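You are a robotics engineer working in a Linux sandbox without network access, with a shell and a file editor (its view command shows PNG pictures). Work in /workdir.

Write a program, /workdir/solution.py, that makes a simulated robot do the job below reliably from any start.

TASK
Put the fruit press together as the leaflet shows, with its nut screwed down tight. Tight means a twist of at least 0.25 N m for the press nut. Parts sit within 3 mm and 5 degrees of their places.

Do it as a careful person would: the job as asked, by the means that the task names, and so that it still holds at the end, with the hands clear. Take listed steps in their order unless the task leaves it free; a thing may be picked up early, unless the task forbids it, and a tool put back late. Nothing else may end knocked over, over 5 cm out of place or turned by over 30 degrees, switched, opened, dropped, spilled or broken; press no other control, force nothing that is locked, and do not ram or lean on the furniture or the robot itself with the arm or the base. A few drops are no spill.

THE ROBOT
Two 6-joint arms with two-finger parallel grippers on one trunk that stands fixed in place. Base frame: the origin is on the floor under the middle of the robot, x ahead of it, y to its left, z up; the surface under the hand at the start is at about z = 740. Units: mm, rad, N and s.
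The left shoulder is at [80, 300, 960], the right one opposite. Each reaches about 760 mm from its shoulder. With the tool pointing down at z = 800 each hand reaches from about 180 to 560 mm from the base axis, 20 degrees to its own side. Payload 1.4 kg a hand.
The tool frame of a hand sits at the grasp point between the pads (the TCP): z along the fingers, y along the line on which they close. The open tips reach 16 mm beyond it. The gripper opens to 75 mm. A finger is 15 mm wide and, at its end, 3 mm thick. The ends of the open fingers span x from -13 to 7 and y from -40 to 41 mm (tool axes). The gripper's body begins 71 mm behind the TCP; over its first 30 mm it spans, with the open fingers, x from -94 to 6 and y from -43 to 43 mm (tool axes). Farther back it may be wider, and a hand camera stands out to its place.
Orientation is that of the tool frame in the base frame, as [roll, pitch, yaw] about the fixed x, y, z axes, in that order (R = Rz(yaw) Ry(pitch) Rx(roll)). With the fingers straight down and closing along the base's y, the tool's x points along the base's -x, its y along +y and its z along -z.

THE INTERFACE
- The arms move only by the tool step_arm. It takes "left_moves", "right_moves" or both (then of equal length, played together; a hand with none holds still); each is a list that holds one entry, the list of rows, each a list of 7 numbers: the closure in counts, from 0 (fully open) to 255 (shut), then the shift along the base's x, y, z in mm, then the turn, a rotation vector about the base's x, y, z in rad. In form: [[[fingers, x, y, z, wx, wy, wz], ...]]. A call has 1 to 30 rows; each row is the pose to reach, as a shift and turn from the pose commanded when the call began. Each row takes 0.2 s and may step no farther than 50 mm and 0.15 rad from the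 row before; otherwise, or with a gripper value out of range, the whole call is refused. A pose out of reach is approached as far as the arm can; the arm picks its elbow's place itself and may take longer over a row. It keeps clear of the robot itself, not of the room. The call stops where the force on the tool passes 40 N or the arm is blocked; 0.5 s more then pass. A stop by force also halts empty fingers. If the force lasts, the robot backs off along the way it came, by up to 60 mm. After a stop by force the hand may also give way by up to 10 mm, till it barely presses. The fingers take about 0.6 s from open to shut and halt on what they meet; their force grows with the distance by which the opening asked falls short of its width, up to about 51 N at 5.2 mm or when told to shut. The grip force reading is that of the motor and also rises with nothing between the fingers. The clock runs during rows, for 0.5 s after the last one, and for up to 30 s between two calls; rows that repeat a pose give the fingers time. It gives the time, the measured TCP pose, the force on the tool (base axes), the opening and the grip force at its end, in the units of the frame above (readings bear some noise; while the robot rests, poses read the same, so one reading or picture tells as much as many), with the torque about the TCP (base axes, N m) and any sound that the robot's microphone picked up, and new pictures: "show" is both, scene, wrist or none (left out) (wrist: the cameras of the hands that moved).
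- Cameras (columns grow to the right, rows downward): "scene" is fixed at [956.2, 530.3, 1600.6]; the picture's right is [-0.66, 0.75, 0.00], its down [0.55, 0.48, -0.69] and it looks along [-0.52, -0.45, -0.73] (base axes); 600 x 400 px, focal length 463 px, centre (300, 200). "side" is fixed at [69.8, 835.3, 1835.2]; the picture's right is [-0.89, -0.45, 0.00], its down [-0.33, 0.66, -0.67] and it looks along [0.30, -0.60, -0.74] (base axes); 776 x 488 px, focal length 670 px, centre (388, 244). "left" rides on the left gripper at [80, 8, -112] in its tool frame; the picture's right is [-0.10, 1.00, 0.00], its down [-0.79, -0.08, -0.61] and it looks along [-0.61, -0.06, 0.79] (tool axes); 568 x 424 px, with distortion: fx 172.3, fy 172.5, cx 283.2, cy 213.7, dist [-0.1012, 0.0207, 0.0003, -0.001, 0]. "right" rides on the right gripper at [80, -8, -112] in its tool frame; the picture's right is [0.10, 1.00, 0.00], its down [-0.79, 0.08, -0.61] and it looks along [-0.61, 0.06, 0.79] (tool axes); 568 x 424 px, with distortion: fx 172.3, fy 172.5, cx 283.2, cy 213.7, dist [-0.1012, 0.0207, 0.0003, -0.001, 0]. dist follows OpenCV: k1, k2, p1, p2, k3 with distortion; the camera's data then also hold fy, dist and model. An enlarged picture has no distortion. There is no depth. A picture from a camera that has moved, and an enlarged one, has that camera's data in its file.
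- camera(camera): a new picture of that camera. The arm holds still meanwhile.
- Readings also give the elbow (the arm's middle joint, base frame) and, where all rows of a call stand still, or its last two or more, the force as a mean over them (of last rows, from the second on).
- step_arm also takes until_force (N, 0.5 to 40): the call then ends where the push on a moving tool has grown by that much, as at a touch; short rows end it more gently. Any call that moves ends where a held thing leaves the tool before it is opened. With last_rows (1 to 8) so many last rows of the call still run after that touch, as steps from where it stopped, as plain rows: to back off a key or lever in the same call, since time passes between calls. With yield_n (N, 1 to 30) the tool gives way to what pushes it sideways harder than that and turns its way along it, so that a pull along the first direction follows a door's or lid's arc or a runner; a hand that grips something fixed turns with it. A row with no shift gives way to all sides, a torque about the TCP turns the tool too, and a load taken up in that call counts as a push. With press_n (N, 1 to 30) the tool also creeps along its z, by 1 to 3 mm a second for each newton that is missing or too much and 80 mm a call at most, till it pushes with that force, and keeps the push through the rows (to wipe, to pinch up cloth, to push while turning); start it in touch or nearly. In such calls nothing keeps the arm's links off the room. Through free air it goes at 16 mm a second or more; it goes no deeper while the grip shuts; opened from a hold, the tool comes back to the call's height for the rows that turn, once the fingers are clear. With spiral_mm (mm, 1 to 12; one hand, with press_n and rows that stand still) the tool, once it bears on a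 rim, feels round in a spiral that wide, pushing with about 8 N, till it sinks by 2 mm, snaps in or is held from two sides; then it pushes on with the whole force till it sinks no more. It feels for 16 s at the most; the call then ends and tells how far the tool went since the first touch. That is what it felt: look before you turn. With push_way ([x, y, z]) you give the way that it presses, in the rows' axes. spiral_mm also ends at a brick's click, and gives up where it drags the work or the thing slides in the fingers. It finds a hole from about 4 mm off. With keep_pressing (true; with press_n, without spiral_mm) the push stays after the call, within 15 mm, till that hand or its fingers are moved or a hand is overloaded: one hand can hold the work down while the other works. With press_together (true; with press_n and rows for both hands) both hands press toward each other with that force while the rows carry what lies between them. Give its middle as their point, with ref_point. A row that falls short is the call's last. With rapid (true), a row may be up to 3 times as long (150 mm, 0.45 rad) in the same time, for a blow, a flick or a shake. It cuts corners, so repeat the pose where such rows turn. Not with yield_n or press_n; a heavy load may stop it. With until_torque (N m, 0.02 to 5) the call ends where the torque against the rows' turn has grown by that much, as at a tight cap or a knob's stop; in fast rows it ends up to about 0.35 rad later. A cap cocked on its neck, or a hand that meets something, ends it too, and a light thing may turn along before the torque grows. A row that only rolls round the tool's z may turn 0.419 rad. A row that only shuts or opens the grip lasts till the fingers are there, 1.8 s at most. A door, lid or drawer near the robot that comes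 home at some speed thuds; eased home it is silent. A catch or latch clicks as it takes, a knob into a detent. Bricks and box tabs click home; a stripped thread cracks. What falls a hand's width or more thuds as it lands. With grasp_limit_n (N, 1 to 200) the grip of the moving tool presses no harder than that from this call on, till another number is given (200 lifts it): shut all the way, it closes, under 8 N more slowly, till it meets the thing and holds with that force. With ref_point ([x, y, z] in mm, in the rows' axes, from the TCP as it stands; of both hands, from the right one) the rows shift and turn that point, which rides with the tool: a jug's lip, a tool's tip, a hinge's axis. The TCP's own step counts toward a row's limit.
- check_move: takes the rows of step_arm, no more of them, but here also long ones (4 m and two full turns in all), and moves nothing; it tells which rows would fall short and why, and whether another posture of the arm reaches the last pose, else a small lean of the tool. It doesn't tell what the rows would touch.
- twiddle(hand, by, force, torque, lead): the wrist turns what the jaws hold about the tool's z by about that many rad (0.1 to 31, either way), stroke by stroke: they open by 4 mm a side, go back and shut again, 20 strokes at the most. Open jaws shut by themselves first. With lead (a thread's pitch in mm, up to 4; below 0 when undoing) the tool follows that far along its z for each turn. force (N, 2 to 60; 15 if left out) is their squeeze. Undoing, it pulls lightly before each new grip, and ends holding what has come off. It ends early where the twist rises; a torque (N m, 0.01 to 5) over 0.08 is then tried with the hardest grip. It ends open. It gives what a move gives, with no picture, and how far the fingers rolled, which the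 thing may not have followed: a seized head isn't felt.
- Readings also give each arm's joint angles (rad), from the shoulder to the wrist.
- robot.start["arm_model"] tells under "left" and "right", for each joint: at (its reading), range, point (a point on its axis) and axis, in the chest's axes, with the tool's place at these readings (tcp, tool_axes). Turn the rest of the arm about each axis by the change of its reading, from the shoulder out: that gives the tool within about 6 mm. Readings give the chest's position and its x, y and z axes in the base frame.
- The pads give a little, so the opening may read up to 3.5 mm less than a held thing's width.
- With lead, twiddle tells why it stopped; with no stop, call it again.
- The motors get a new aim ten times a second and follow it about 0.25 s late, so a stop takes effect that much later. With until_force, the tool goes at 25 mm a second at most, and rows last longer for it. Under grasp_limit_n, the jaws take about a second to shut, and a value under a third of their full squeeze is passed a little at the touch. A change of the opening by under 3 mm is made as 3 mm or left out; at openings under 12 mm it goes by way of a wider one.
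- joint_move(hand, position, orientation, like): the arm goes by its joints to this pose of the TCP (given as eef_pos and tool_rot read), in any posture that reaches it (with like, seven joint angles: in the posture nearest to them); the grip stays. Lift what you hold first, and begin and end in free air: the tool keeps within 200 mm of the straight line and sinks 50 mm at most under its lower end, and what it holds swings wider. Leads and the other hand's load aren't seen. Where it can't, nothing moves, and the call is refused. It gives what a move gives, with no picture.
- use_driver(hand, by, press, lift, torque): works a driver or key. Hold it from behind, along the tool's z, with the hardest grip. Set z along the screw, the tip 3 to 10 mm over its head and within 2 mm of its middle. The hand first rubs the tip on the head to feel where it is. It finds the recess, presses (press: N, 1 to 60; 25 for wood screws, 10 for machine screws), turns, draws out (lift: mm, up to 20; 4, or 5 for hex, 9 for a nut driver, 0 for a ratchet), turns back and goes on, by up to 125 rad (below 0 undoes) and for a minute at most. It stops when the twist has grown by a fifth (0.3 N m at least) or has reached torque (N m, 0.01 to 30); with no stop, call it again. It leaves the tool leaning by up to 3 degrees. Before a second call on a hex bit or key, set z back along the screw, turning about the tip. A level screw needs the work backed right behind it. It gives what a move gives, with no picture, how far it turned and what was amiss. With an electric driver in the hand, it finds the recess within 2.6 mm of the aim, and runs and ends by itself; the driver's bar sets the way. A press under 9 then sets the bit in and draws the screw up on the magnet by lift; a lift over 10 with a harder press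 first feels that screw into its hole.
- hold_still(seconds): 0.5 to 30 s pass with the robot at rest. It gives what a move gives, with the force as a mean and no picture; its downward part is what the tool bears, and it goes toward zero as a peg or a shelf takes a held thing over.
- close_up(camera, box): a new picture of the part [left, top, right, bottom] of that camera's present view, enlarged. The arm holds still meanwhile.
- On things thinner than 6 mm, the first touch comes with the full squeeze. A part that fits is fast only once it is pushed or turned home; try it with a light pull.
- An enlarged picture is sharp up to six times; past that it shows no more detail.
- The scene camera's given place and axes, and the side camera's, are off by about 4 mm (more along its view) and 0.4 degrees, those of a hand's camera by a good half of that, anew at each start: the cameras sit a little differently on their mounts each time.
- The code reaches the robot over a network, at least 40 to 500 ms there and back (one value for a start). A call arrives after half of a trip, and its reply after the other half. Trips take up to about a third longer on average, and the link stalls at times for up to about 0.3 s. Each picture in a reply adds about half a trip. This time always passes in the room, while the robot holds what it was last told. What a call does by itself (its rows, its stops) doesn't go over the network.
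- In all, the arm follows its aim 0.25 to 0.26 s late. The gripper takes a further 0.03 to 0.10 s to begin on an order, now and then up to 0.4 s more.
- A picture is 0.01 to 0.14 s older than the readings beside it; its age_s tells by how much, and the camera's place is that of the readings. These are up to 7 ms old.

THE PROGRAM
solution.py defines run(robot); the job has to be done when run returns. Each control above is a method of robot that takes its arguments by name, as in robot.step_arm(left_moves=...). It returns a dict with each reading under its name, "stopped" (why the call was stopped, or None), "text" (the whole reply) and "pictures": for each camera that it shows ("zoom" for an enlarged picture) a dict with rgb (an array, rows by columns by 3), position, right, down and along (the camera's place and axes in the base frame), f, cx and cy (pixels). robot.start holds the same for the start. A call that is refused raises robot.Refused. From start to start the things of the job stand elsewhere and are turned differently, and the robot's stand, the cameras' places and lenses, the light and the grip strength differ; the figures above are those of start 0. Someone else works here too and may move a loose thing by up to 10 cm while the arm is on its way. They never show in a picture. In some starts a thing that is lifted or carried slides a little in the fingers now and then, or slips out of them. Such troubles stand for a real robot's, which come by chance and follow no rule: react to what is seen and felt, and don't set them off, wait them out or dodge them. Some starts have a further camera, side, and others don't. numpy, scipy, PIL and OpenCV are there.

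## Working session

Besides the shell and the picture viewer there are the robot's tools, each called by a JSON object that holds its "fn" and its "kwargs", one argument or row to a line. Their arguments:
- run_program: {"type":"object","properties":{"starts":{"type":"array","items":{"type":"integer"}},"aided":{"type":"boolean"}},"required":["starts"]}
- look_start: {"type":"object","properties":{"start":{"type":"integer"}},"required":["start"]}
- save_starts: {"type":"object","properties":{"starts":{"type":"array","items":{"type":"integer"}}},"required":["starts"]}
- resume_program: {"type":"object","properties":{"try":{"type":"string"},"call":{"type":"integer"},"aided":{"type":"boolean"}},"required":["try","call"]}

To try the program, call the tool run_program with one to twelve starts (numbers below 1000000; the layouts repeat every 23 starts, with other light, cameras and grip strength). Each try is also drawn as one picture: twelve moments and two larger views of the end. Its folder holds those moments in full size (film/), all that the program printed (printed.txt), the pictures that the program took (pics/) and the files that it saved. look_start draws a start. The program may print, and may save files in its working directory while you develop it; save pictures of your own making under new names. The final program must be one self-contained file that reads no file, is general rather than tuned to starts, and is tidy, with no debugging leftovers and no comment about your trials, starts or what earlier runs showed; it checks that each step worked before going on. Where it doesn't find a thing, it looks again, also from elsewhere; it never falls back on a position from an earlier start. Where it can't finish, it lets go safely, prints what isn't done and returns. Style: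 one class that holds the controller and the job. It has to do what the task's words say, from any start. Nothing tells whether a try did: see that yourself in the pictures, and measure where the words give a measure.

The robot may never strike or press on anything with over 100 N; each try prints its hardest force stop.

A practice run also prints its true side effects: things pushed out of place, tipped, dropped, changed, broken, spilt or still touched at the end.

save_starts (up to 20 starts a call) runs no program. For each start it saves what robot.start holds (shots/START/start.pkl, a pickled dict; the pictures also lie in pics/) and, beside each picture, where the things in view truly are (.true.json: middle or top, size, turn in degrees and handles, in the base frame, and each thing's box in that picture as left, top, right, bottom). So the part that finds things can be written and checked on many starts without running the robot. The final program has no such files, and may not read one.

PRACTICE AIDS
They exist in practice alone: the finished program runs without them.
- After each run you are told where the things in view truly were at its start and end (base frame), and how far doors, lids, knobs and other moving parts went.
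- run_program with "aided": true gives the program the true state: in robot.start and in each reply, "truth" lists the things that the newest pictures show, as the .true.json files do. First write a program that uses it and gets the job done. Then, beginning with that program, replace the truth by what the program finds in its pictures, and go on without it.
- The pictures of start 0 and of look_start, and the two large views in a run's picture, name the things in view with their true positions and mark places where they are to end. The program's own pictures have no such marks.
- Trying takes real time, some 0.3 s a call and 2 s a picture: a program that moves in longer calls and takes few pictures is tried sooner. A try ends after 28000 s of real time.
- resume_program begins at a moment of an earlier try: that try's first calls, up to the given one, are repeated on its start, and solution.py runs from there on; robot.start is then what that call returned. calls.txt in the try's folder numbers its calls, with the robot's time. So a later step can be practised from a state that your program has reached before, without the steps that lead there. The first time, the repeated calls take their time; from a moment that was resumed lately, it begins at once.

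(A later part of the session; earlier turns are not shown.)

```bash
cd /workdir; cat src/e_job.py
```

```text
# --------------------------------------------------------------------------------------------------------- job

HOVER, LIFT = 40.0, 30.0  # over a grip: where the hand looks from, and how far it lifts straight up
SET_DOWN, HAND_OVER = np.outer([25, 6], UP), np.zeros((1, 3))  # the approach to a spot on the bench, and in the air
TWIST = 750.0  # N mm, put on the nut: well over what counts as tight, as the joints' friction takes its share
GOOD = 2.6  # the merit of a grip that needs no better
FOUND, SURE = 0.42, 0.58  # the least support of a fit that is believed: where a thing is expected, and elsewhere


Thing = make_dataclass('Thing', ['part', 'pose', ('placed', bool, False), ('lost', bool, False),
                                 ('moved', bool, False), ('failures', tuple, ()), ('refuted', tuple, ())], eq=False)


def is_fallen(thing):
    return (thing.pose @ thing.part.likes)[:, 2, 2].max() < 0.99


class PressAssembler:
    """Drives the arms and cameras, and puts the press together. A step that fails raises RuntimeError."""

    def __init__(self, robot):
        self.robot, self.troubles = robot, (RuntimeError, robot.Refused)
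        self.errors = np.r_[np.zeros(9), ARM_TYPICAL, ARM_TYPICAL]
        self.cov = np.diag(np.r_[30, 30, 0.1, [4] * 3, [0.005] * 3, ARM_SPREAD, ARM_SPREAD] ** 2)
        self.arms = {hand: SimpleNamespace(closure=0, bias=np.zeros(6), held=None, astray=True, axial=False)
                     for hand in SIDE}
        self.read(robot.start)
        self.lenses = {name: robot.start['pictures'][name] for name in ('scene', *SIDE)}
        self.mounts = {name: new_view(lens).camera for name, lens in self.lenses.items()}
        for hand, arm in self.arms.items():
            arm.aim = arm.read
            self.mounts[hand] = inv(arm.read) @ self.mounts[hand]
        self.things, self.base, self.bench, self.working = [], None, None, set()
        self.chance = np.random.default_rng(0)

    # ---- state

    def read(self, reply):
        for hand, arm in self.arms.items():
            arm.read = pose(reply[hand + '_eef_pos'], Rotation.from_euler('xyz', reply[hand + '_tool_rot']).as_matrix())
            arm.joints, arm.opening = inverse(hand, arm.read), reply[hand + '_opening']
            arm.force = np.array(reply[hand + '_ft_force'])

    def load(self, hand):
        held = self.arms[hand].held
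        return held.part.mass if held else 0.0

    def posture(self, hand, errors=None):
        """The true joint angles."""
        arm, errors = self.arms[hand], self.errors if errors is None else errors
        return true_joints(hand, arm.joints, inverse(hand, arm.aim), self.load(hand), errors[ARM[hand]])

    def tool(self, hand, errors=None):
        """Where the tool truly is."""
        errors = self.errors if errors is None else errors
        return forward(hand, self.posture(hand, errors), errors[ARM[hand]])

    def tool_for(self, hand, q):
        return forward(hand, q, self.errors[ARM[hand]])

    def posture_for(self, hand, T):
        return inverse(hand, np.asarray(T), self.errors[ARM[hand]])

    def room(self, hand, q):
        return room(q - self.errors[ARM[hand]][OFFSETS])

    def spare(self, hand, tools):
        """How far tool poses stay within the joints' ranges."""
        return self.room(hand, self.posture_for(hand, tools))

    def add(self, part, T):
        self.things.append(Thing(part, T))
        return self.things[-1]

    def move_held(self, *hands):
        for hand in hands:
            if self.arms[hand].held:
                self.arms[hand].held.pose = self.tool(hand) @ self.arms[hand].hold

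    def shapes(self, *but):
        return [(thing.part.shape, thing.pose) for thing in self.things if thing not in but and not thing.lost]

    def trunk(self):
        return TRUNK, pose(np.mean([self.errors[ARM[hand]][MOUNT] for hand in SIDE], 0) + BENCH_Z * UP)

    def obstacles(self, *but):
        return [(thing.part.solid, thing.pose) for thing in self.things if thing not in but] + [self.trunk()]

    def in_press(self, thing):
        skin = apply(inv(self.base.pose) @ thing.pose, thing.part.skin)
        return np.hypot(*skin.mean(0)[:2]) < 125 and skin[:, 2].min() > 30

    def slots(self, part):
        """Each place for a part in the stands: the stand, the pose, and the thing that is in it, if any."""
        for kind_of_stand, content, places in STANDS:
            for stand, place in product(self.things, places if content is part else ()):
                if stand.part is kind_of_stand:
                    T = stand.pose @ place
                    inside = [thing for thing in self.things if thing.part is part and not thing.lost
                              and np.linalg.norm(apart(part, thing.pose, T) * [1, 1, 2, 60, 60, 30]) < 15]
                    yield stand, T, (inside or [None])[0]

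    def contents(self, stand):
        """What a stand holds: each thing, and its place in the stand."""
        return {thing: inv(stand.pose) @ likeness(part, T, thing.pose)
                for _, part, _ in STANDS for other, T, thing in self.slots(part) if thing and other is stand}

    def with_contents(self, thing):
        """The kind of a thing; of a stand, with what it holds."""
        contents = self.contents(thing)
        return loaded(thing.part, next(iter(contents)).part, contents.values()) if contents else thing.part

    def relocate(self, thing, T):
        for content, place in self.contents(thing).items():
            content.pose = T @ (inv(thing.pose) @ content.pose if content.moved else place)
        thing.pose, thing.lost = T, False

    # ---- moving

    def play(self, hand, aims, **options):
        """Sends the arm through the aims. Gives the reason why it was stopped, if it was."""
        arm, before, stopped = self.arms[hand], self.arms[hand].read, None
        aims = [T for a, b in zip([arm.aim] + aims, aims) for T in between(a, b, 48, 0.145)]
        for first in range(0, len(aims), 30):
            rows = [[arm.closure, *offset(T, arm.aim).tolist()] for T in aims[first:first + 30]]
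            reply = self.robot.step_arm(**{hand + '_moves': [rows]}, **options)
            self.read(reply)
            stopped = reply['stopped'] or ('out of reach' if 'out of reach' in reply['text'] else None)
            arm.aim = aims[first:first + 30][-1]
            if stopped:
                for reset in self.arms.values() if reply['stopped'] else [arm]:
                    reset.aim, reset.astray = reset.read, True
                break
        rest = np.arange(len(self.errors))[ARM[hand]][REST]
        kept = np.exp(-np.linalg.norm(arm.read[:3, 3] - before[:3, 3]) / 100)
        self.errors[rest] *= kept
        self.cov[rest] *= kept
        self.cov[:, rest] *= kept
        self.cov[rest, rest] += (1 - kept ** 2) * ARM_SPREAD[REST] ** 2
        self.move_held(hand)
        return stopped

    def follow(self, hand, postures, push=(0, 0, 0), free=True):
        """Leads the tool through true postures, one a row, making up for the arm's errors, its lag and its load.
        push: a force to be put on what the tool meets. free: the way is clear, so a miss tells of a bias."""
        arm, errors, load = self.arms[hand], self.errors[ARM[hand]], self.load(hand)
        last, travel, aims = self.posture(hand), 0, []
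        for q in postures:
            last, travel, reading = q, 0.6 * travel + q - last, q - errors[OFFSETS]
            reading += q - true_joints(hand, reading, reading, load, errors)
            point = apply(forward(hand, q), apply(arm.hold, arm.held.part.middle) if arm.held else PAD)
            give = joint_torques(hand, q, point, push - load * GRAVITY) / STIFFNESS
            aim = reading + LAG * travel / (np.abs(travel) + LAG_ONSET) + give + arm.bias
            aims.append(forward(hand, within_range(aim)))
        stopped = self.play(hand, aims)
        if arm.held and arm.opening < max(arm.width - 2.5, arm.width / 2):
            thing, arm.held = arm.held, None
            thing.pose, thing.lost = shifted(thing.pose, (BENCH_Z - thing.pose[2, 3]) * UP), True
            raise RuntimeError(f'the {thing.part.name} slipped out of the fingers')
        if stopped and (free or 'blocked' not in stopped):
            raise RuntimeError(f'the {hand} arm was stopped: {stopped}')
        if free:
            arm.bias = (arm.bias + 0.3 * (postures[-1] - self.posture(hand)).clip(-0.02, 0.02)).clip(-0.04, 0.04)

    def glide(self, hand, T, pace=10.0, **options):
        """Moves the tool straight to a pose, by pace mm a row."""
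        self.follow(hand, self.posture_for(hand, between(self.tool(hand), T, pace, 0.05)), **options)

    def servo(self, hand, T, point, tolerance):
        """Glides to a pose again and again, till a point in the tool's frame has got there. Tells whether it came near."""
        arm, bias = self.arms[hand], self.arms[hand].bias
        for _ in range(6):
            miss = np.linalg.norm((apply(self.tool(hand), point) - apply(T, point)) * [1, 1, 0.6])
            if miss < tolerance:
                break
            self.glide(hand, T)
        if miss > tolerance + 3:
            arm.bias = bias
        return miss <= tolerance + 3

    def set_fingers(self, hand, opening):
        """Notes the opening for the rows to come."""
        self.arms[hand].closure = int(np.clip(round(255 * (1 - opening / 75)), 0, 255))

    def move_fingers(self, hand, opening):
        self.set_fingers(hand, opening)
        self.play(hand, [self.arms[hand].aim] * 2)

    def hazard(self, hand, ways):
        """For straight ways in joint space (ways x steps x 6): their cost, and the clearance at each step."""
        arm = self.arms[hand]
        balls = gripper_balls(round(max(arm.opening, 75 * (1 - arm.closure / 255))))
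        if arm.held:
            balls = np.vstack([balls, level(apply(arm.hold, arm.held.part.skin), 0.5)])
        postures = ways.reshape(-1, 6)
        balls = arm_balls(hand, postures, self.tool_for(hand, postures), balls)
        obstacles, other = self.obstacles(arm.held), OTHER[hand]
        if other in self.working:
            obstacles += arm_obstacles(other, self.posture(other), self.tool(other), self.arms[other].opening)
        clear = clearance(*balls, obstacles).reshape(ways.shape[:2])
        cost = 1 + np.maximum(22 - clear, 0) ** 2 / 25 + 150 * np.maximum(2 - clear, 0)
        if self.base:
            zone = clearance(*balls, [(LEAFLET_ZONE, self.base.pose)]).reshape(ways.shape[:2])
            cost += np.maximum(10 - zone, 0) / 4
        return cost.mean(1) * np.linalg.norm((ways[:, -1] - ways[:, 0]) * LEVERS, axis=1), clear

    def exits(self, hand, q):
        """The cheapest ways out of a posture into the open: (cost, posture) pairs."""
        sideways = [r * about(2, yaw)[:, 0] for r in (45, 100) for yaw in np.arange(8) * np.pi / 4]
        shifts = np.array([side + up * UP for side in [np.zeros(3)] + sideways for up in (0, 45)])
        ends = self.posture_for(hand, shifted(self.tool_for(hand, q), shifts))
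        ends = np.vstack([ends - [0, back, 0, 0, 0, 0] for back in (0, 0.1, 0.2, 0.35)])[1:]
        ends = ends[self.room(hand, ends) > 0.02]
        costs, clear = self.hazard(hand, np.linspace(q, ends, 9, axis=1))
        best = np.argsort(costs + 25 * (30 - clear[:, -1]))[:6]
        high = np.argsort(costs - 3 * forward(hand, ends)[:, 2, 3])[:4]
        return [(0.0, q)] + [(costs[i], ends[i]) for i in {*best, *high}]

    def route(self, hand, goal):
        """Postures, one a row, that lead to the goal well clear of everything, and slowly where it is tight."""
        start = self.posture(hand)

        def line(a, b):
            return np.linspace(a, b, int(np.linalg.norm((b - a) * LEVERS) / 12) + 2)

        options = []
        for (out, a), (back, b) in product(self.exits(hand, start), self.exits(hand, goal)):
            for middle in ([], [(a + b) / 2 - [0, 0.25, -0.1, 0, 0, 0]], [(a + b) / 2 - [0, 0.5, -0.4, 0, 0, 0]]):
                corners = np.array([a, *middle, b])
                if not middle or self.room(hand, middle[0]) > 0:
                    options.append((out + back + np.linalg.norm(np.diff(corners, axis=0) * LEVERS, axis=1).sum(),
                                    out + back, corners))
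        least, best = np.inf, None
        for bound, cost, corners in sorted(options, key=lambda option: option[0])[:150]:
            if bound > 0.9 * least:
                break
            cost += sum(self.hazard(hand, line(a, b)[None])[0][0] for a, b in zip(corners, corners[1:]))
            if cost < least:
                least, best = cost, [start, *corners, goal]
        way = np.vstack([line(a, b) for a, b in zip(best, best[1:])])
        steps = np.linalg.norm(np.diff(way, axis=0) * LEVERS, axis=1)
        gone = np.r_[0, np.cumsum(steps)]
        pace = np.minimum(1.6 * self.hazard(hand, way[None])[1][0], 12 + 0.5 * np.minimum(gone, gone[-1] - gone)).clip(8, 42)
        rows = np.r_[0, np.cumsum(steps / pace[1:])]
        return np.column_stack([np.interp(np.linspace(0, rows[-1], int(rows[-1]) + 2)[1:], rows, q) for q in way.T])

    def travel(self, hand, T):
        """Takes the tool to a pose, after parking the other arm unless that holds a thing out."""
        if OTHER[hand] in self.working and not self.arms[OTHER[hand]].held:
            self.park(OTHER[hand])
        self.working.add(hand)
        self.find_aim(hand)
        self.follow(hand, self.route(hand, self.posture_for(hand, T)))

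    def find_aim(self, hand):
        """Sets the commanded pose anew where it isn't known, as at the start and after a stop."""
        arm = self.arms[hand]
        for _ in range(3):
            if arm.astray:
                T = forward(hand, (arm.joints - [0, 0.02, 0, 0, 0, 0]).clip(JOINT_LOW + 0.03, JOINT_HIGH - 0.03))
                angles = Rotation.from_matrix(T[:3, :3]).as_euler('xyz')
                with suppress(self.robot.Refused):
                    reply = self.robot.joint_move(hand=hand, position=T[:3, 3].tolist(), orientation=angles.tolist())
                    self.read(reply)
                    arm.astray, arm.bias = bool(reply['stopped']), np.zeros(6)
                    arm.aim = arm.read if arm.astray else T

    def park(self, hand):
        """Folds an arm away to its side, where it hides the least from the scene camera."""
        eye = self.mounts['scene'][:3, 3]
        rays = unit(self.work_area(60) - eye)
        postures = [np.array([SIDE[hand] * turn, -0.05, 1.65, 1.4, 0, 0]) for turn in (0.9, 1.3, 1.7, 2.1)]
        hidden = [np.isfinite(cast(arm_shape(hand, q), eye, rays)[0]).mean() + 0.02 * abs(q[0]) for q in postures]
        self.find_aim(hand)
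        self.follow(hand, self.route(hand, postures[np.argmin(hidden)]))
        self.working.discard(hand)

    # ---- seeing

    def camera_pose(self, camera, errors):
        if camera == 'scene':
            return twist(self.mounts[camera], errors[SCENE])
        seat = errors[ARM[camera]][SEAT]
        return self.tool(camera, errors) @ self.mounts[camera] @ pose(seat[:3], rot(seat[3:]))

    def look(self, camera, points):
        """An enlarged view of the points."""
        lens, T = self.lenses[camera], self.camera_pose(camera, self.errors)
        size, P = np.array(lens['rgb'].shape[1::-1]), apply(inv(T), points)
        slant = P[:, :2] / np.maximum(P[:, 2], 0.5 * np.linalg.norm(P[:, :2], axis=1))[:, None]
        k1, k2 = lens.get('dist', (0, 0))[:2]
        off_axis = (slant ** 2).sum(1, keepdims=True)
        uv = ([lens['cx'], lens['cy']] + lens['f'] * slant * (1 + k1 * off_axis + k2 * off_axis ** 2)).clip(0, size)
        half = size / 2 * np.clip(((np.ptp(uv, axis=0) + 10) / size).max(), 1 / 6, 0.9)
        middle = ((uv.min(0) + uv.max(0)) / 2).clip(half, size - half)
        box = np.r_[middle - half, middle + half].tolist()
        view = new_view(self.robot.close_up(camera=camera, box=box)['pictures']['zoom'])
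        view.name, view.camera, view.screens = camera, T, [self.trunk()]
        for hand, arm in self.arms.items():
            view.screens.append((gripper_shape(round(arm.opening)), self.tool(hand)))
            if hand != camera:
                view.screens.append((arm_shape(hand, self.posture(hand)), np.eye(4)))
        return view

    def press_pose(self, errors):
        return standing(errors[0], errors[1], BENCH_Z, errors[2])

    def learn(self, view, shape, place, others):
        """Fits a landmark, whose pose place() gives, and corrects the errors by it, as a Kalman filter does."""
        taken = np.r_[PRESS, ARM.get(view.name, SCENE)]

        def seen(errors):
            return view.camera @ inv(self.camera_pose(view.name, errors)) @ place(errors)

        def slopes(errors):
            here, J = seen(errors), np.zeros((6, len(errors)))
            for i in taken:
                J[:, i] = offset(seen(errors + 1e-5 * (np.arange(len(errors)) == i)), here) / 1e-5
            return here, J, J @ self.cov @ J.T + doubt(0.15, 0.15, 0.0005, 0.0005)

        here, J, spread = slopes(self.errors)
        found = fit([view], shape, here, spread, others)
        if found.support < FOUND or found.count < 30:
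            return False
        errors = self.errors
        for again in (False, True, True):
            if again:
                here, J, spread = slopes(errors)
            errors = self.errors + self.cov @ J.T @ np.linalg.solve(spread, offset(found.pose, here) + J @ (errors - self.errors))
        gain = J @ self.cov
        self.cov = self.cov - gain.T @ found.information @ np.linalg.solve(np.eye(6) + spread @ found.information, gain)
        self.cov = (self.cov + self.cov.T) / 2
        change = self.press_pose(errors) @ inv(self.press_pose(self.errors))
        self.errors = errors
        for thing in self.things:
            thing.pose = change @ thing.pose
        self.move_held(*SIDE)
        view.camera = self.camera_pose(view.name, errors)
        return True

    def look_at_press(self, hand, points):
        """Views of the points from the hand and from the scene camera, each set right by the base in it."""
        base = apply(self.base.pose, BASE.skin)
        near = base[np.linalg.norm((base - points.mean(0))[:, :2], axis=1) < 85]
        views = []
        for camera, landmark in (('scene', base), (hand, near)):
            views.append(self.look(camera, np.vstack([points, landmark])))
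            self.learn(views[-1], BASE.shape, self.press_pose, self.shapes(self.base))
        for view in views:
            view.camera = self.camera_pose(view.name, self.errors)
        return views

    def work_area(self, step):
        """Places on the bench where things may be: around the press, or before the robot till that is found."""
        if self.base:
            return apply(self.base.pose, level(np.mgrid[-230:290:step, -480:480:step].reshape(2, -1).T, 0))
        return level(np.mgrid[300:720:step, -500:600:step].reshape(2, -1).T, BENCH_Z)

    def viewpoint(self, hand, target, distance, slant, swing):
        """A tool pose whose camera sees the target from about so far, so much off the vertical, and so far round."""
        bearing = bearing_of(hand, target)
        wishes = np.array(list(product(distance * np.array([1, 1.15, 1.3, 1.6, 2]), np.arange(0.2, 1.2, 0.1),
                                       swing * np.array([1, 0.7, 0.4, 0]))))
        far, slants, swings = wishes.T
        eyes = target - far[:, None] * tool_turn(bearing + swings, slants)[:, :, 2]
        R = tool_turn(bearing + swings, slants - 0.15)
        tools = pose(eyes - R @ self.mounts[hand][:3, 3], R)
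        balls = gripper_balls(75)
        fine = (self.spare(hand, tools) > 0.12) & (tools[:, 2, 3] > BENCH_Z + 165)
        fine &= clearance(placed_balls(tools, balls), balls[:, 3], self.obstacles()) > 25
        if not fine.any():
            raise RuntimeError(f'the {hand} hand finds no place to look from')
        misfit = np.abs((wishes - [distance, slant, swing]) / [150, 0.4, 0.6]).sum(1)
        return tools[np.argmin(np.where(fine, misfit, np.inf))]

    def nearest_hand(self, points):
        return min(SIDE, key=lambda hand: np.linalg.norm(points.mean(0) - SHOULDER[hand]))

    def find(self, part, sights, count=1):
        """Up to count poses at which a part stands on the bench. sights: pairs of views and places that they show."""
        fits = []
        for views, places in sights:
            places = places[clearance(places[:, None] + 6 * UP, np.zeros(1), self.obstacles()) > 3]
            for T in search(views, part, part.rests[0], places, 3 + 3 * count):
                each = [fit([view], part.shape, T, doubt(5, 2, 0.008, 0.1), self.shapes(), False) for view in views]
                counts = np.array([found.count for found in each])
                best = max(each, key=lambda found: found.support * np.sqrt(found.count))
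                support = np.array([found.support for found in each]) @ counts / (counts.sum() + 10)
                fits.append(((support + best.support) / 2, standing(*best.pose[:2, 3], BENCH_Z, yaw_of(best.pose))))
        poses = []
        for support, T in sorted(fits, key=lambda item: -item[0]):
            free = may_rest(part, T, self.obstacles() + [(part.solid, S) for S in poses])
            if support > SURE and free and all(np.linalg.norm(offset(T, S)[:3]) > 20 for S in poses):
                poses.append(T)
        return poses[:count]

    def view_from_above(self, hand, points, slant, swing):
        """A hand's view of the points, set right by the base where that shows in it."""
        self.set_fingers(hand, 75)
        self.travel(hand, self.viewpoint(hand, points.mean(0), 250 + 0.3 * np.ptp(points, axis=0).max(), slant, swing))
        view = self.look(hand, points)
        if self.base:
            self.learn(view, BASE.shape, self.press_pose, self.shapes(self.base))
        return view

    def find_base(self):
        for camera in ('scene', 'left', 'right'):
            area = self.work_area(8)
            view = self.look(camera, area) if camera == 'scene' else self.view_from_above(camera, area, 0.6, 0)
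            for T in self.find(BASE, [([view], area)]):
                view = self.look(camera, apply(T, 1.3 * BASE.skin))
                found = max((fit([view], BASE.shape, S, doubt(4, 4, 0.02, 0.05), []) for S in T @ turned(30)),
                            key=lambda found: found.support)
                self.errors[PRESS] = *found.pose[:2, 3], yaw_of(found.pose)
                if self.learn(view, BASE.shape, self.press_pose, []):
                    self.base = self.add(BASE, self.press_pose(self.errors))
                    return
        raise RuntimeError('the base is not to be found')

    def calibrate(self, hand):
        """Learns an arm's errors from views of the base from several sides, and of its own fingers."""
        self.set_fingers(hand, 40)
        learnt = 0
        for distance, slant, swing in ((330, 0.6, 0), (300, 0.5, 0.7), (280, 0.8, -0.7), (300, 0.4, -0.3), (350, 0.8, 0.3)):
            self.travel(hand, self.viewpoint(hand, apply(self.base.pose, 60 * UP), distance, slant, swing))
            view = self.look(hand, apply(self.base.pose, (1.1 if learnt else 1.4) * BASE.skin))
            learnt += self.learn(view, BASE.shape, self.press_pose, self.shapes(self.base))
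            if learnt == 3:
                return
        raise RuntimeError(f'the {hand} camera does not make out the base')

    def learn_fingers(self, hand):
        fingers = gripper_shape(round(self.arms[hand].opening))
        view = self.look(hand, apply(self.tool(hand), fingers.marks[:, 0]))
        view.screens = []
        self.learn(view, fingers, lambda errors: self.tool(hand, errors), self.shapes())
```

```bash
cd /workdir; sed -n 1,290p src/f_job.py
```

```text
    def survey(self):
        """Finds the stands and all loose parts, on either side of the press."""
        area = self.work_area(7)
        local = apply(inv(self.base.pose), area)
        sides = [local[:, 1] >= 0, local[:, 1] < 0]
        for hand in list(self.working):
            self.park(hand)
        sights = [([self.look('scene', np.vstack([area[side], area[side] + 100 * UP]))], area[side]) for side in sides]
        wanted = [[loaded(*STANDS[0], 2), 2], [BLOCK, 2], [PLATE, 2], [loaded(*STANDS[1], 2), 1], [NUT, 1], [COLLAR, 1],
                  [HOOP, 1]]
        for zone, slant, swing in ((local[:, 0] < 90, 0.3, 0), (local[:, 0] > -50, 0.6, 0), (local[:, 0] < 0, 0.3, 0.6),
                                   (local[:, 0] > -150, 0.5, -0.6)):
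            for (views, places), side in zip(sights, sides):
                views.append(self.view_from_above(self.nearest_hand(places), area[side & zone], slant, swing))
            for views, _ in sights:
                views[0].camera = self.camera_pose('scene', self.errors)
            for entry in wanted:
                part, count = entry
                for T in self.find(part, sights, count) if count else ():
                    entry[1] -= 1
                    for piece, place in getattr(part, 'pieces', [(part, np.eye(4))]):
                        self.add(piece, T @ place)
            if not any(count for _, count in wanted):
                self.bench = np.vstack([apply(thing.pose, thing.part.skin) for thing in self.things])
                return
        raise RuntimeError('not to be found: ' + ', '.join(part.name for part, count in wanted if count))

    def make_out(self, thing, views, places, guesses):
        """Seeks a thing in the views: at the guesses, resting on the bench, or tumbled. Tells whether it is found."""
        part, others = self.with_contents(thing), self.shapes(thing, *self.contents(thing))
        gauges = [colour_gauge(view, part, others) for view in views]

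        def gauge(points):
            return np.mean([one(points) for one in gauges], 0)

        resting = [T for rest in part.rests for T in search(views, part, rest, places, 4)]
        options = [(T, doubt(2.5, 1.5, 0.015, 0.05), 0.04) for T in [*guesses, *resting]]
        options += [(T, doubt(3, 3, 0.08, 0.08), 0) for T in search_tumbled(gauge, part, places, 8)]
        best = SURE
        for T, spread, bonus in options:
            found = fit(views, part.shape, T, spread, others)
            score = found.support * found.count / (found.count + 10) + 0.3 * gauge(apply(found.pose, part.core)) + bonus
            score -= 0.15 * sum(len(distinct(part, [found.pose, S], 2)) == 1 for S in thing.refuted)
            if score > best and may_rest(part, found.pose, others):
                best = score
                self.relocate(thing, found.pose)
        return not thing.lost

    def hunt(self, thing, place):
        """Looks for a thing that isn't where it should be: from several sides, and ever farther around."""
        area = self.work_area(5)
        distances = np.linalg.norm((area - apply(thing.pose, thing.part.middle))[:, :2], axis=1)
        for radius in (140, 280, 1000):
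            places, views = area[distances < radius], []
            points = np.vstack([places, places + 140 * UP])
            for slant, swing in ((0.55, 0.8), (0.55, -0.8), (0.25, 0)):
                views.append(self.view_from_above(self.nearest_hand(places), points, slant, swing))
                if swing <= 0:
                    views.append(self.look('scene', points))
                    if self.make_out(thing, views, places, [thing.pose, self.base.pose @ place]):
                        return
        raise RuntimeError(f'the {thing.part.name} is lost')

    def audit(self):
        """Looks over the blocks or staves that stand free in the press. One that has left its place is loose again."""
        placed = [thing for thing in self.things if thing.placed]
        part, points = STEPS[len(placed) - 1][0], apply(self.base.pose, drum(105, 0, SPINDLE_TOP).corners[0])
        if part is BLOCK or part is STAVE:
            views = [self.view_from_above(self.nearest_hand(points), points, 0.55, swing) for swing in (0.8, -0.8)]
            views.append(self.look('scene', points))
            for thing in [thing for thing in placed if thing.part is part]:
                others = self.shapes(thing)
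                found = fit(views, part.shape, thing.pose, doubt(1.5, 1, 0.015, 0.02), others)
                colour = np.mean([colour_gauge(view, part, others)(apply(found.pose, part.core)) for view in views])
                if found.support + colour < 0.5 or np.linalg.norm(apart(part, found.pose, thing.pose)[:3]) > 4.5:
                    thing.placed, thing.lost = False, True

    # ---- planning

    def rate(self, part, poses, tools, openings, stops, obstacles, wanted):
        """For each hand and wanted grip on a part: its merit (0 where it won't do) in the best of the poses, and that
        pose. stops() gives the poses that the tool has to pass on its way to where it grips."""
        merit, wanted = np.zeros((len(poses), 2, len(tools))), np.broadcast_to(wanted, (2, len(tools)))
        for side, hand in enumerate(SIDE):
            for opening in np.unique(openings[wanted[side]]):
                where, grip = np.nonzero(np.tile(wanted[side] & (openings == opening), (len(poses), 1)))
                ways, balls = np.array(stops(poses[where] @ tools[grip], grip)), gripper_balls(opening)
                postures, rise = self.posture_for(hand, ways), ways[0, :, 2]
                spare = self.room(hand, postures).min(0)
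                clear = np.where((spare > 0.03) & (np.abs(rise[:, 1]) < 0.75) & (rise[:, 2] < -0.1), 5.0, -1.0)
                for q, way in zip(postures, ways):
                    fine = clear > -0.5
                    least = clearance(*arm_balls(hand, q[fine], way[fine], balls), obstacles, 5, bench=4)
                    clear[fine] = np.minimum(clear[fine], least)
                worth = 1.5 + np.minimum(spare / 0.2, 1) + 0.3 * clear - part.grips.costs[grip] / 2
                merit[where, side, grip] = np.maximum(worth, 0.1) * (clear > -0.5)
        return SimpleNamespace(merit=merit.max(0), poses=poses[merit.argmax(0)])

    def ways_to_take(self, thing, T, wanted=True, giver=()):
        """giver: the arm that holds the thing out, as obstacles."""
        grips, obstacles = thing.part.grips, self.obstacles(thing) + list(giver)
        if thing.failures and self.in_press(thing) and T is thing.pose:
            obstacles[0] = BASE.shape, self.base.pose
        return self.rate(thing.part, T @ thing.part.likes, grips.comes, grips.spans,
                         lambda tools, grip: [over(tools, height, grips.axial[grip] | bool(giver)) for height in (0, 20, HOVER)],
                         obstacles, wanted)

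    def ways_to_leave(self, thing, poses, shifts, wanted=True):
        part = thing.part
        ways = self.rate(part, np.vstack([T @ turned(part.fits) for T in poses]), part.grips.holds,
                         np.minimum(part.grips.widths + GAP_TO_LEAVE, 75),
                         lambda tools, _: [tools, *shifted(tools, shifts[:, None])], self.obstacles(thing), wanted)
        ways.shifts = shifts
        return ways

    def ways_to_place(self, thing, place):
        T = self.base.pose @ place
        return self.ways_to_leave(thing, [T], thing.part.approach @ T[:3, :3].T)

    def best_plan(self, thing, takes, leaves):
        """The best hand and grip that serve both to take a thing and to leave it. Grips that have failed count less."""
        grips = thing.part.grips
        merits = np.sqrt(takes.merit * leaves.merit) * [[1.03 if hand in self.working else 1] for hand in SIDE]
        for failed in thing.failures:
            merits[failed.side, grips.comes[:, :3, 2] @ failed.come[:3, 2] > 0.97] *= 0.85
        side, grip = np.unravel_index(merits.argmax(), merits.shape)
        return SimpleNamespace(thing=thing, side=side, hand=list(SIDE)[side], grip=grip, merit=merits.max(),
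                               come=grips.comes[grip], start=takes.poses[side, grip], shifts=leaves.shifts,
                               end=inv(self.base.pose) @ leaves.poses[side, grip], final=False, nudge=False, onward=None)

    def free_slots(self, thing):
        return [T for _, T, inside in self.slots(thing.part) if inside in (None, thing)]

    def bench_places(self, centre):
        outline = cv2.convexHull(self.bench[:, :2].astype(np.float32))
        return np.array([p for p in level(centre[:2] + np.mgrid[-315:316:35, -315:316:35].reshape(2, -1).T, BENCH_Z)
                         if cv2.pointPolygonTest(outline, tuple(p[:2]), True) > 25])

    def free_spots(self, thing, rests, most):
        """Poses in which a thing may rest on the bench for a while, in a mixed order that favours the near ones."""
        part, here = thing.part, apply(thing.pose, thing.part.middle)
        yaws = np.arange(0, 2 * np.pi / part.turns, np.pi / 6)
        poses = np.reshape([standing(*p, yaw) @ rest for p, yaw, rest in product(self.bench_places(here), yaws, rests)],
                           (-1, 4, 4))
        skins = placed_balls(poses, part.skin) + UP
        poses = poses[clearance(skins, np.zeros(len(part.skin)), self.obstacles(thing), bench=100) > 12]
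        order = np.linalg.norm(poses[:, :2, 3] - here[:2], axis=1) * self.chance.uniform(0.2, 1, len(poses))
        return list(poses[np.argsort(order)[:most]])

    def relay_spots(self, thing):
        """Where a thing may wait for the next grip: poses in the stands and on the bench, each with its approach."""
        part, slots = thing.part, self.free_slots(thing)
        rests = part.rests[1 if slots else 0:None if is_fallen(thing) else 1]
        return [(T, part.approach) for T in slots] + [(T, SET_DOWN) for T in self.free_spots(thing, rests, 300)]

    def air_spots(self, thing):
        """Poses in any attitude over the bench, off the press, where a thing may pass from hand to hand."""
        places = self.bench_places(np.array([400.0, 0.0]))
        places = places[np.linalg.norm(places - self.base.pose[:3, 3], axis=1) > 150]
        places = places[np.argsort(np.hypot(places[:, 0], 1.5 * places[:, 1]))[:20]] + 170 * UP
        R = Rotation.random(400, random_state=self.chance).as_matrix()
        return [(T, HAND_OVER) for T in pose(self.chance.choice(places, len(R)) - R @ thing.part.middle, R)]

    def relay(self, direct, takes, leaves, spots):
        """A plan that brings a thing to a spot where a hand can take it on from, if that beats the direct plan."""
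        thing, grips = direct.thing, direct.thing.part.grips
        best, merit = direct, 1.15 * direct.merit
        utmost = 2 * np.sqrt(min(takes.merit.max(), leaves.merit.max()))
        for count, (T, shifts) in enumerate(spots):
            if merit >= min(GOOD + 0.8 - count / 60, 0.88 * utmost) and (merit > 0 or utmost == 0):
                break
            first = self.best_plan(thing, takes, self.ways_to_leave(thing, [T], shifts, takes.merit > 0))
            if first.merit > merit:
                T, wanted, giver = self.base.pose @ first.end, leaves.merit > 0, ()
                if shifts is HAND_OVER:
                    tool = T @ grips.holds[first.grip]
                    giver = arm_obstacles(first.hand, self.posture_for(first.hand, tool), tool, grips.widths[first.grip] + 4)
                    wanted[first.side] = wanted[:, (grips.comes != grips.holds).any((1, 2))] = False
                onward = self.best_plan(thing, self.ways_to_take(thing, T, wanted, giver), leaves)
                wrists = [SIDE[hand] * apply(grip, -TCP_FROM_WRIST)[1] for hand, grip in (
                    (first.hand, T @ grips.holds[first.grip]), (onward.hand, onward.start @ onward.come))]
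                if onward.merit > merit and (not giver or sum(wrists) > 120):
                    best, merit = first, min(first.merit, onward.merit)
                    best.merit, best.onward = merit, onward if giver else None
        return best

    def plan_for(self, thing, takes, place):
        """The next move that brings a thing to a place, or nearer to that; its merit is 0 if there is none."""
        leaves = self.ways_to_place(thing, place)
        plan = self.best_plan(thing, takes, leaves)
        plan.final = True
        plan.nudge = thing.part.slides and self.sits(thing, place, 8)
        if plan.merit < GOOD and not plan.nudge:
            plan = self.relay(plan, takes, leaves, self.relay_spots(thing))
        if plan.merit < GOOD and is_fallen(thing):
            plan = self.relay(plan, takes, leaves, self.air_spots(thing))
            if plan.onward:
                plan.onward.final = True
        if plan.merit == 0 and is_fallen(thing):
            slots = self.free_slots(thing)
            upright = slots or self.free_spots(thing, thing.part.rests[:1], 12) or [thing.pose]
            leaves = self.ways_to_leave(thing, upright, thing.part.approach if slots else SET_DOWN)
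            plan = self.best_plan(thing, takes, leaves)
            for spots in (self.air_spots, self.relay_spots):
                if plan.merit == 0:
                    plan = self.relay(plan, takes, leaves, spots(thing))
        return plan

    def choose(self, loose, places):
        """A plan to bring one of the loose things to the first of the places, such that the other places find things
        too. A thing that has given trouble goes first."""
        takes = [self.ways_to_take(thing, thing.pose) for thing in loose]
        leaves = [self.ways_to_place(loose[0], place) for place in places]
        merits = np.array([[self.best_plan(*pair, leave).merit for pair in zip(loose, takes)] for leave in leaves])
        merits[0] = 2 * merits[0] + [20 * bool(thing.failures) for thing in loose]
        merits[0, linear_sum_assignment(merits, maximize=True)[1][0]] = np.inf
        for index in np.argsort(-merits[0])[:3]:
            plan = self.plan_for(loose[index], takes[index], places[0])
            if plan.merit > 0:
                return plan
        loose[merits[0].argmax()].lost = True
        raise RuntimeError(f'no hand can bring the {loose[0].part.name} to its place')

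    # ---- handling

    def locate(self, hand, thing):
        """Measures where a thing is, from over it. A stand that holds it is easier to make out, and comes first."""
        skin, spread = apply(thing.pose, thing.part.skin), doubt(4, 1.5, 0.03 if thing.failures else 0.01, 0.06)
        if self.arms[OTHER[hand]].held:
            spread = doubt(4, 4, 0.05, 0.05)
        if self.in_press(thing):
            views, spread = self.look_at_press(hand, skin), doubt(2, 2, 0.03, 0.04)
        else:
            views = [self.look(hand, np.vstack([skin + shift for shift in 14 * np.vstack([np.eye(3), -np.eye(3)])]))]
        needed = FOUND
        for stand in [stand for stand, _, inside in self.slots(thing.part) if inside is thing]:
            found = fit(views, self.with_contents(stand).shape, stand.pose, doubt(4, 1.5, 0.005, 0.03),
                        self.shapes(stand, *self.contents(stand)))
            if found.support < 0.85 * FOUND:
                stand.lost = True
                raise RuntimeError(f'the {stand.part.name} is not where it was')
            self.relocate(stand, found.pose)
            spread, needed = (doubt(1.5, 0.3, 0.015, 0.03), 0.25) if thing.moved else (doubt(0.3, 0.3, 0.004, 0.01), 0)
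        found = fit(views, thing.part.shape, thing.pose, spread, self.shapes(thing))
        if found.support < needed and found.count > 15:
            thing.lost, thing.refuted = True, (*thing.refuted, thing.pose)
            raise RuntimeError(f'the {thing.part.name} is not where it was')
        thing.pose = found.pose

    def take(self, plan):
        """Grips a thing. Takes it over if the other hand holds it out; else lifts it, unless it is only to be nudged."""
        hand, thing, arm, grips = plan.hand, plan.thing, self.arms[plan.hand], plan.thing.part.grips
        shallow, offered = pose((thing.part.drop + 1.5) * plan.nudge * UP), self.arms[OTHER[hand]].held is thing
        thing.pose, arm.axial = likeness(thing.part, thing.pose, plan.start), grips.axial[plan.grip] or offered
        self.set_fingers(hand, grips.spans[plan.grip])
        self.travel(hand, over(thing.pose @ plan.come, HOVER, arm.axial))
        self.locate(hand, thing)
        T = thing.pose @ shallow @ plan.come
        self.servo(hand, over(T, HOVER - 8, arm.axial), PAD, 3)
        self.glide(hand, over(T, 3, arm.axial))
        thing.lost = thing.moved = True
        if not self.servo(hand, T, PAD, 1.5):
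            raise RuntimeError(f'the fingers do not get around the {thing.part.name}')
        if apply(T, FINGERTIP)[:, 2].min() < BENCH_Z + 4 and thing.part is STRAINER:
            self.glide(hand, shifted(T, -4 * UP), free=False)
        self.move_fingers(hand, 0)
        width = grips.widths[plan.grip]
        if not max(width - 4.5, 1) < arm.opening < width + 3:
            raise RuntimeError(f'the fingers missed the {thing.part.name}')
        # Closing centres the part and squares it to the pads; the rest of the tool's miss stays in the hold.
        miss = offset(inv(T @ pose(PAD)) @ self.tool(hand) @ pose(PAD), np.eye(4)) * [1, 0, 1, 0, 1, 0]
        arm.hold = pose(PAD) @ inv(twist(np.eye(4), miss)) @ inv(shallow @ grips.holds[plan.grip] @ pose(PAD))
        arm.held, arm.first_hold, arm.width, arm.plan, thing.lost = thing, arm.hold, arm.opening, plan, False
        if offered:
            self.leave(OTHER[hand], axial=True)
            self.park(OTHER[hand])
        elif not plan.nudge:
            skins = apply(thing.pose, thing.part.skin) + np.arange(2, LIFT + 1, 2)[:, None, None] * UP
            headroom = clearance(skins, np.zeros(skins.shape[1]), [(BASE.solid, self.base.pose)])
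            tight = headroom < np.minimum(headroom[0] - 1, 1.9)
            rise = max(2 * tight.argmax() - 3, 4) if tight.any() and not self.in_press(thing) else LIFT
            self.glide(hand, over(self.tool(hand), rise, arm.axial), 8)
        arm.axial = False

    def examine_hold(self, hand, wary):
        """Measures how the held thing lies in the fingers. If wary, it believes only in a slide that is plain to see."""
        arm, thing = self.arms[hand], self.arms[hand].held
        points = apply(thing.pose, thing.part.skin)
        views = self.look_at_press(hand, points) if self.in_press(thing) else [self.look(hand, points)]
        T, lever = self.tool(hand), np.eye(6)
```

```bash
cd /workdir; sed -n 290,570p src/f_job.py
```

```text
        T, lever = self.tool(hand), np.eye(6)
        lever[:3, 3:] = np.cross(arm.first_hold[:3, 3] - PAD, np.eye(3))
        arm.hold, best = arm.first_hold, FOUND
        for slide, swing in (thing.part.give, (3.5, 0.07), (8, 0.2)):
            spread = np.kron(np.eye(2), T[:3, :3]) @ lever * [slide, 0.5, slide, 0.008, swing, 0.015]
            found = fit(views, thing.part.shape, T @ arm.first_hold, spread @ spread.T, self.shapes(thing))
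            if found.support > best:
                arm.hold = inv(T) @ found.pose
            best = max(best, found.support + (0.1 if wary else 0.02), SURE * wary)
        self.move_held(hand)

    def jiggle(self, hand, T, radius, force):
        """Presses down and feels round in a spiral, out to that radius and back."""
        turns = np.arange(0, 3 + radius / 2, 1 / 7)[1:]
        radii = radius * np.minimum(turns / (turns[-1] - 0.5), 2 * (turns[-1] - turns))
        circle = about(2, 2 * np.pi * turns)[..., 0] * radii[:, None]
        self.follow(hand, self.posture_for(hand, shifted(T, circle)), push=-force * UP, free=False)

    def lower(self, hand, target, height):
        """Lowers the held thing from that height into its guides. Tells whether it went home."""
        arm, searches = self.arms[hand], [(3, 3), (6.5, 3), (4, 7)]
        T = target @ inv(arm.hold)

        def miss():
            return (arm.held.pose - target)[:3, 3]

        home = max(0.25 * height, 3)
        for stage in [height - 11, -3] if height > 15 else [-3]:
            self.glide(hand, shifted(T, stage * UP), 5, free=False)
            while miss()[2] > max(stage + 3, home) and searches:
                self.jiggle(hand, shifted(T, (miss()[2] - 2) * UP), *searches.pop(0))
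        return miss()[2] < home + 1 and np.hypot(*miss()[:2]) < 9

    def leave(self, hand, axial=False):
        """Eases the arm, opens the fingers and draws them up, or back along their length."""
        arm = self.arms[hand]
        self.follow(hand, [self.posture(hand)], free=False)
        arm.held, arm.axial = None, axial
        self.move_fingers(hand, max(arm.opening + GAP_TO_LEAVE + 2, 13))
        self.glide(hand, over(self.tool(hand), HOVER if axial else LIFT, axial))
        arm.axial = False

    def put(self, plan):
        """Brings the held thing to the plan's end and leaves it there."""
        hand, arm, thing = plan.hand, self.arms[plan.hand], plan.thing
        drop = thing.part.drop * (plan.final and not plan.nudge)

        def end(shift):
            return shifted(self.base.pose @ plan.end, shift)

        def servo(shift, tolerance):
            self.servo(hand, end(shift) @ inv(arm.hold), arm.hold[:3, 3], tolerance)

        if not plan.nudge:
            self.travel(hand, end(plan.shifts[0]) @ inv(arm.hold))
            for wary in (True, False, True):
                self.examine_hold(hand, wary)
                servo(plan.shifts[-1] + 4 * UP, 2.5)
                servo(plan.shifts[-1], 1.0)
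                if plan.shifts is SET_DOWN:
                    self.glide(hand, end(-4 * UP) @ inv(arm.hold), 5, free=False)
                    break
                if self.lower(hand, end(drop * UP), plan.shifts[-1][2] - drop):
                    break
                self.glide(hand, end(plan.shifts[-1] + 8 * UP) @ inv(arm.hold), free=False)
            else:
                raise RuntimeError(f'the {thing.part.name} does not go into its place')
        if plan.final and thing.part.slides:
            servo(max(thing.pose[2, 3] - end(0 * UP)[2, 3], drop) * UP, 1.2)
        thing.lost = True
        self.leave(hand)
        thing.pose = end(0 * UP)
        if plan.final:
            views = self.look_at_press(hand, apply(thing.pose, thing.part.skin))
            found = fit(views, thing.part.shape, end(0 * UP), doubt(2, 1.5, 0.02, 0.03), self.shapes(thing))
            thing.pose, thing.lost = found.pose, found.support < 0.5
        else:
            thing.lost = False

    def carry_out(self, plan):
        self.take(plan)
        if plan.onward:
            self.travel(plan.hand, self.base.pose @ plan.end @ inv(self.arms[plan.hand].hold))
            self.take(plan.onward)
        self.put(plan.onward or plan)

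    def sits(self, thing, place, play):
        """Whether a thing is in a place, give or take that play in the plane. The nut may be on its way down."""
        miss = apart(thing.part, thing.pose, self.base.pose @ place)
        turn = np.linalg.norm(miss[3:] if thing.part.fits < 10 else tilt_of(thing.pose))
        lowest = NUT_SEAT - place[2, 3] - 3 if thing.part is NUT else -3
        return np.hypot(*miss[:2]) < play and lowest < miss[2] < 3 + (thing.part is NUT) and turn < 0.05 + play / 100

    def unload(self, failed):
        """Sets down what a hand still holds after its plan has failed: in a stand, or else on the bench."""
        thing, part, slots = failed.thing, failed.thing.part, self.free_slots(failed.thing)
        wanted = np.zeros((2, len(part.grips.costs)), bool)
        wanted[failed.side, failed.grip] = True
        options = [(self.free_spots(thing, [rest], 100), SET_DOWN) for rest in part.rests[::-1 if slots else 1]]
        for poses, shifts in [(slots if failed.final else [], part.approach)] + options:
            ways = poses and self.ways_to_leave(thing, poses, shifts, wanted)
            if ways and ways.merit.any():
                self.arms[failed.hand].plan = self.best_plan(thing, ways, ways)
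                return self.put(self.arms[failed.hand].plan)
        raise RuntimeError(f'there is no room to set the {part.name} down')

    def free_hands(self):
        """Draws the working hands out of their trouble, and empties them."""
        for hand in sorted(self.working, key=lambda hand: bool(self.arms[hand].held)):
            arm = self.arms[hand]
            if not arm.held:
                self.move_fingers(hand, arm.opening + GAP_TO_LEAVE + 2)
            arm.bias = np.zeros(6)
            self.find_aim(hand)
            self.glide(hand, over(self.tool(hand), 10 if arm.held else LIFT, arm.axial), free=False)
            if arm.held:
                self.unload(arm.plan)

    # ---- screwing the nut down

    def crank_poses(self, hand, nut, lean, angles, rise=0.0):
        """The tool with its fingertips at the nut's bar, by those angles round from the side that faces away from it."""
        centre = np.r_[self.base.pose[:2, 3], nut.pose[2, 3] + BAR_HEIGHT - 8 + rise]
        bearing = bearing_of(hand, centre)
        R = tool_turn(bearing + 0.35 * (np.minimum(angles, np.pi) - np.pi / 2), lean)
        return pose(centre + CRANK_RADIUS * about(2, bearing + angles)[..., 0] - R @ TIP, R)

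    def crank_angle(self, hand):
        centre = self.base.pose[:3, 3]
        way = apply(self.tool(hand), TIP) - centre
        return (np.arctan2(way[1], way[0]) - bearing_of(hand, centre) + 0.8) % (2 * np.pi) - 0.8

    def choose_crank(self, nut):
        """The hand and the lean that serve best to push the bar round."""
        balls, obstacles = gripper_balls(0), self.obstacles(nut) + [(drum(17, 0, 41), nut.pose)]

        def merit(option):
            tools = np.vstack([self.crank_poses(option[0], nut, option[1], np.linspace(0.35, 4.5, 15), rise) for rise in (-4, 30)])
            spare = self.spare(option[0], tools).min()
            clear = clearance(placed_balls(tools, balls), balls[:, 3], obstacles).min()
            return min(spare / 0.2, 1) + min(clear / 5, 1) - 0.5 * option[1]

        return max(product(SIDE, np.arange(0.6, 1.25, 0.05)), key=merit)

    def strain(self, hand, nut, lean):
        """Leans the fingertips on the bar harder and harder. Tells whether it stands the full twist."""
        for share in (0.5, 0.8, 1, 1):
            angle = self.crank_angle(hand)
            way = about(2, bearing_of(hand, self.base.pose[:3, 3]) + angle - np.pi / 2)[:, 0]
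            self.follow(hand, self.posture_for(hand, self.crank_poses(hand, nut, lean, np.full(2, angle))),
                        push=share * TWIST / CRANK_RADIUS * way, free=False)
            if angle - self.crank_angle(hand) > 0.3:
                return False
        return angle - self.crank_angle(hand) < 0.06 and -self.arms[hand].force @ way * CRANK_RADIUS > TWIST / 2

    def crank(self, hand, nut, lean):
        """Pushes the bar on by about half a turn. Tells whether the nut has become tight."""
        def sweep(angles, rise=0.0):
            return self.posture_for(hand, self.crank_poses(hand, nut, lean, angles, rise))

        angle = (yaw_of(nut.pose) - bearing_of(hand, nut.pose[:3, 3]) - 0.8) % np.pi + 1.4
        self.travel(hand, self.crank_poses(hand, nut, lean, angle, 32))
        self.glide(hand, self.crank_poses(hand, nut, lean, angle))
        step = 0.7 if nut.pose[2, 3] < BENCH_Z + NUT_SEAT + 3 else 2.0
        tight = False
        while angle > 0.4 and not tight:
            start, angle = angle, max(angle - step, 0.35)
            self.follow(hand, sweep(np.linspace(start, angle, int((start - angle) / 0.25) + 2)[1:]), free=False)
            if self.crank_angle(hand) > angle + 0.3:
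                tight = self.strain(hand, nut, lean)
                angle = self.crank_angle(hand)
        angle = self.crank_angle(hand) + 0.15
        self.follow(hand, [sweep(angle)] * 2 + [sweep(angle, rise) for rise in (11, 22, 32)], free=False)
        return tight

    def look_at_nut(self, hand, nut):
        """Measures the height of the nut on the spindle and the turn of its bar."""
        centre = np.r_[self.base.pose[:2, 3], nut.pose[2, 3]]
        views = self.look_at_press(hand, centre + drum(62, -5, 45).corners[0])
        others = self.shapes(nut)
        seen = [[(view, thinned(visible_edges(view, NUT.shape, T, others), 150)) for view in views]
                for T in pose(centre) @ turned(48)[:24]]
        turn = np.argmax([sum(agreement(view, e, e.uv[None], 4)[0] for view, e in both if len(e.uv)) for both in seen])
        found = fit(views, NUT.shape, standing(*centre, turn * np.pi / 24), doubt(1, 2, 0.02, 0.1), others)
        nut.pose = found.pose
        if found.support < FOUND or np.linalg.norm(nut.pose[:2, 3] - centre[:2]) > 4 or tilt_of(nut.pose) > 0.12:
            nut.lost = True
            raise RuntimeError('the nut is not on the spindle')

    def tighten(self, nut):
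        """Cranks the nut down till it has twice stood the full twist."""
        hand, lean = self.choose_crank(nut)
        self.travel(hand, self.crank_poses(hand, nut, lean, np.pi / 2, 45))
        self.move_fingers(hand, 0)
        self.look_at_nut(hand, nut)
        proofs = 0
        for _ in range(24):
            proofs = proofs + 1 if self.crank(hand, nut, lean) else 0
            self.look_at_nut(hand, nut)
            if proofs >= 2 and nut.pose[2, 3] < BENCH_Z + NUT_SEAT + 3:
                return
        raise RuntimeError('the nut does not come tight')

    # ---- the job

    def prepare(self):
        for hand in SIDE:
            self.find_aim(hand)
            self.follow(hand, np.linspace(self.posture(hand), self.posture(hand) - [0, 0.25, 0, 0, 0, 0], 5)[1:])
            self.park(hand)
        self.find_base()
        for hand in SIDE:
            self.calibrate(hand)
            self.learn_fingers(hand)
        self.survey()

    def open_steps(self):
        return [(part, place) for part, place in STEPS
                if not any(thing.placed and thing.part is part and self.sits(thing, place, 8) for thing in self.things)]

    def do_step(self):
        """Brings a part to its place in the first open step of the leaflet, and sees that it sits there."""
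        troubles, troubled = 0, False
        for attempt in range(20):
            plan = None
            try:
                if troubled:
                    self.free_hands()
                    self.audit()
                troubled = False
                part, place = self.open_steps()[0]
                for thing in self.things:
                    if thing.lost:
                        self.hunt(thing, place)
                loose = [thing for thing in self.things if thing.part is part and not thing.placed]
                for thing in loose:
                    if self.sits(thing, place, min(2.2 + 0.2 * attempt, 3)):
                        if part is NUT:
                            self.tighten(thing)
                        thing.placed = True
                        return
                plan = self.choose(loose, [place for other, place in self.open_steps() if other is part])
                self.carry_out(plan)
            except self.troubles as trouble:
                troubles, troubled = troubles + 1, True
                if troubles > 8:
                    raise
                print(f'{trouble}; trying again')
            if plan and (troubled or plan.final):
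                plan.thing.failures += (plan,)
        raise RuntimeError('a part does not stay in its place')

    def assemble(self):
        """Does the job as far as it can, tells what is left undone, and clears the hands away."""
        try:
            self.prepare()
            for _ in range(2 * len(STEPS)):
                if self.open_steps():
                    self.do_step()
        except self.troubles as trouble:
            print(trouble)
        undone = ', '.join(dict.fromkeys(part.name for part, _ in self.open_steps()))
        print(f'not done: {undone}' if undone else 'the press is put together and its nut is tight')
        for _ in range(3):
            with suppress(*self.troubles):
                if undone:
                    self.free_hands()
                for hand in list(self.working):
                    self.park(hand)
                return


def run(robot):
    PressAssembler(robot).assemble()
```

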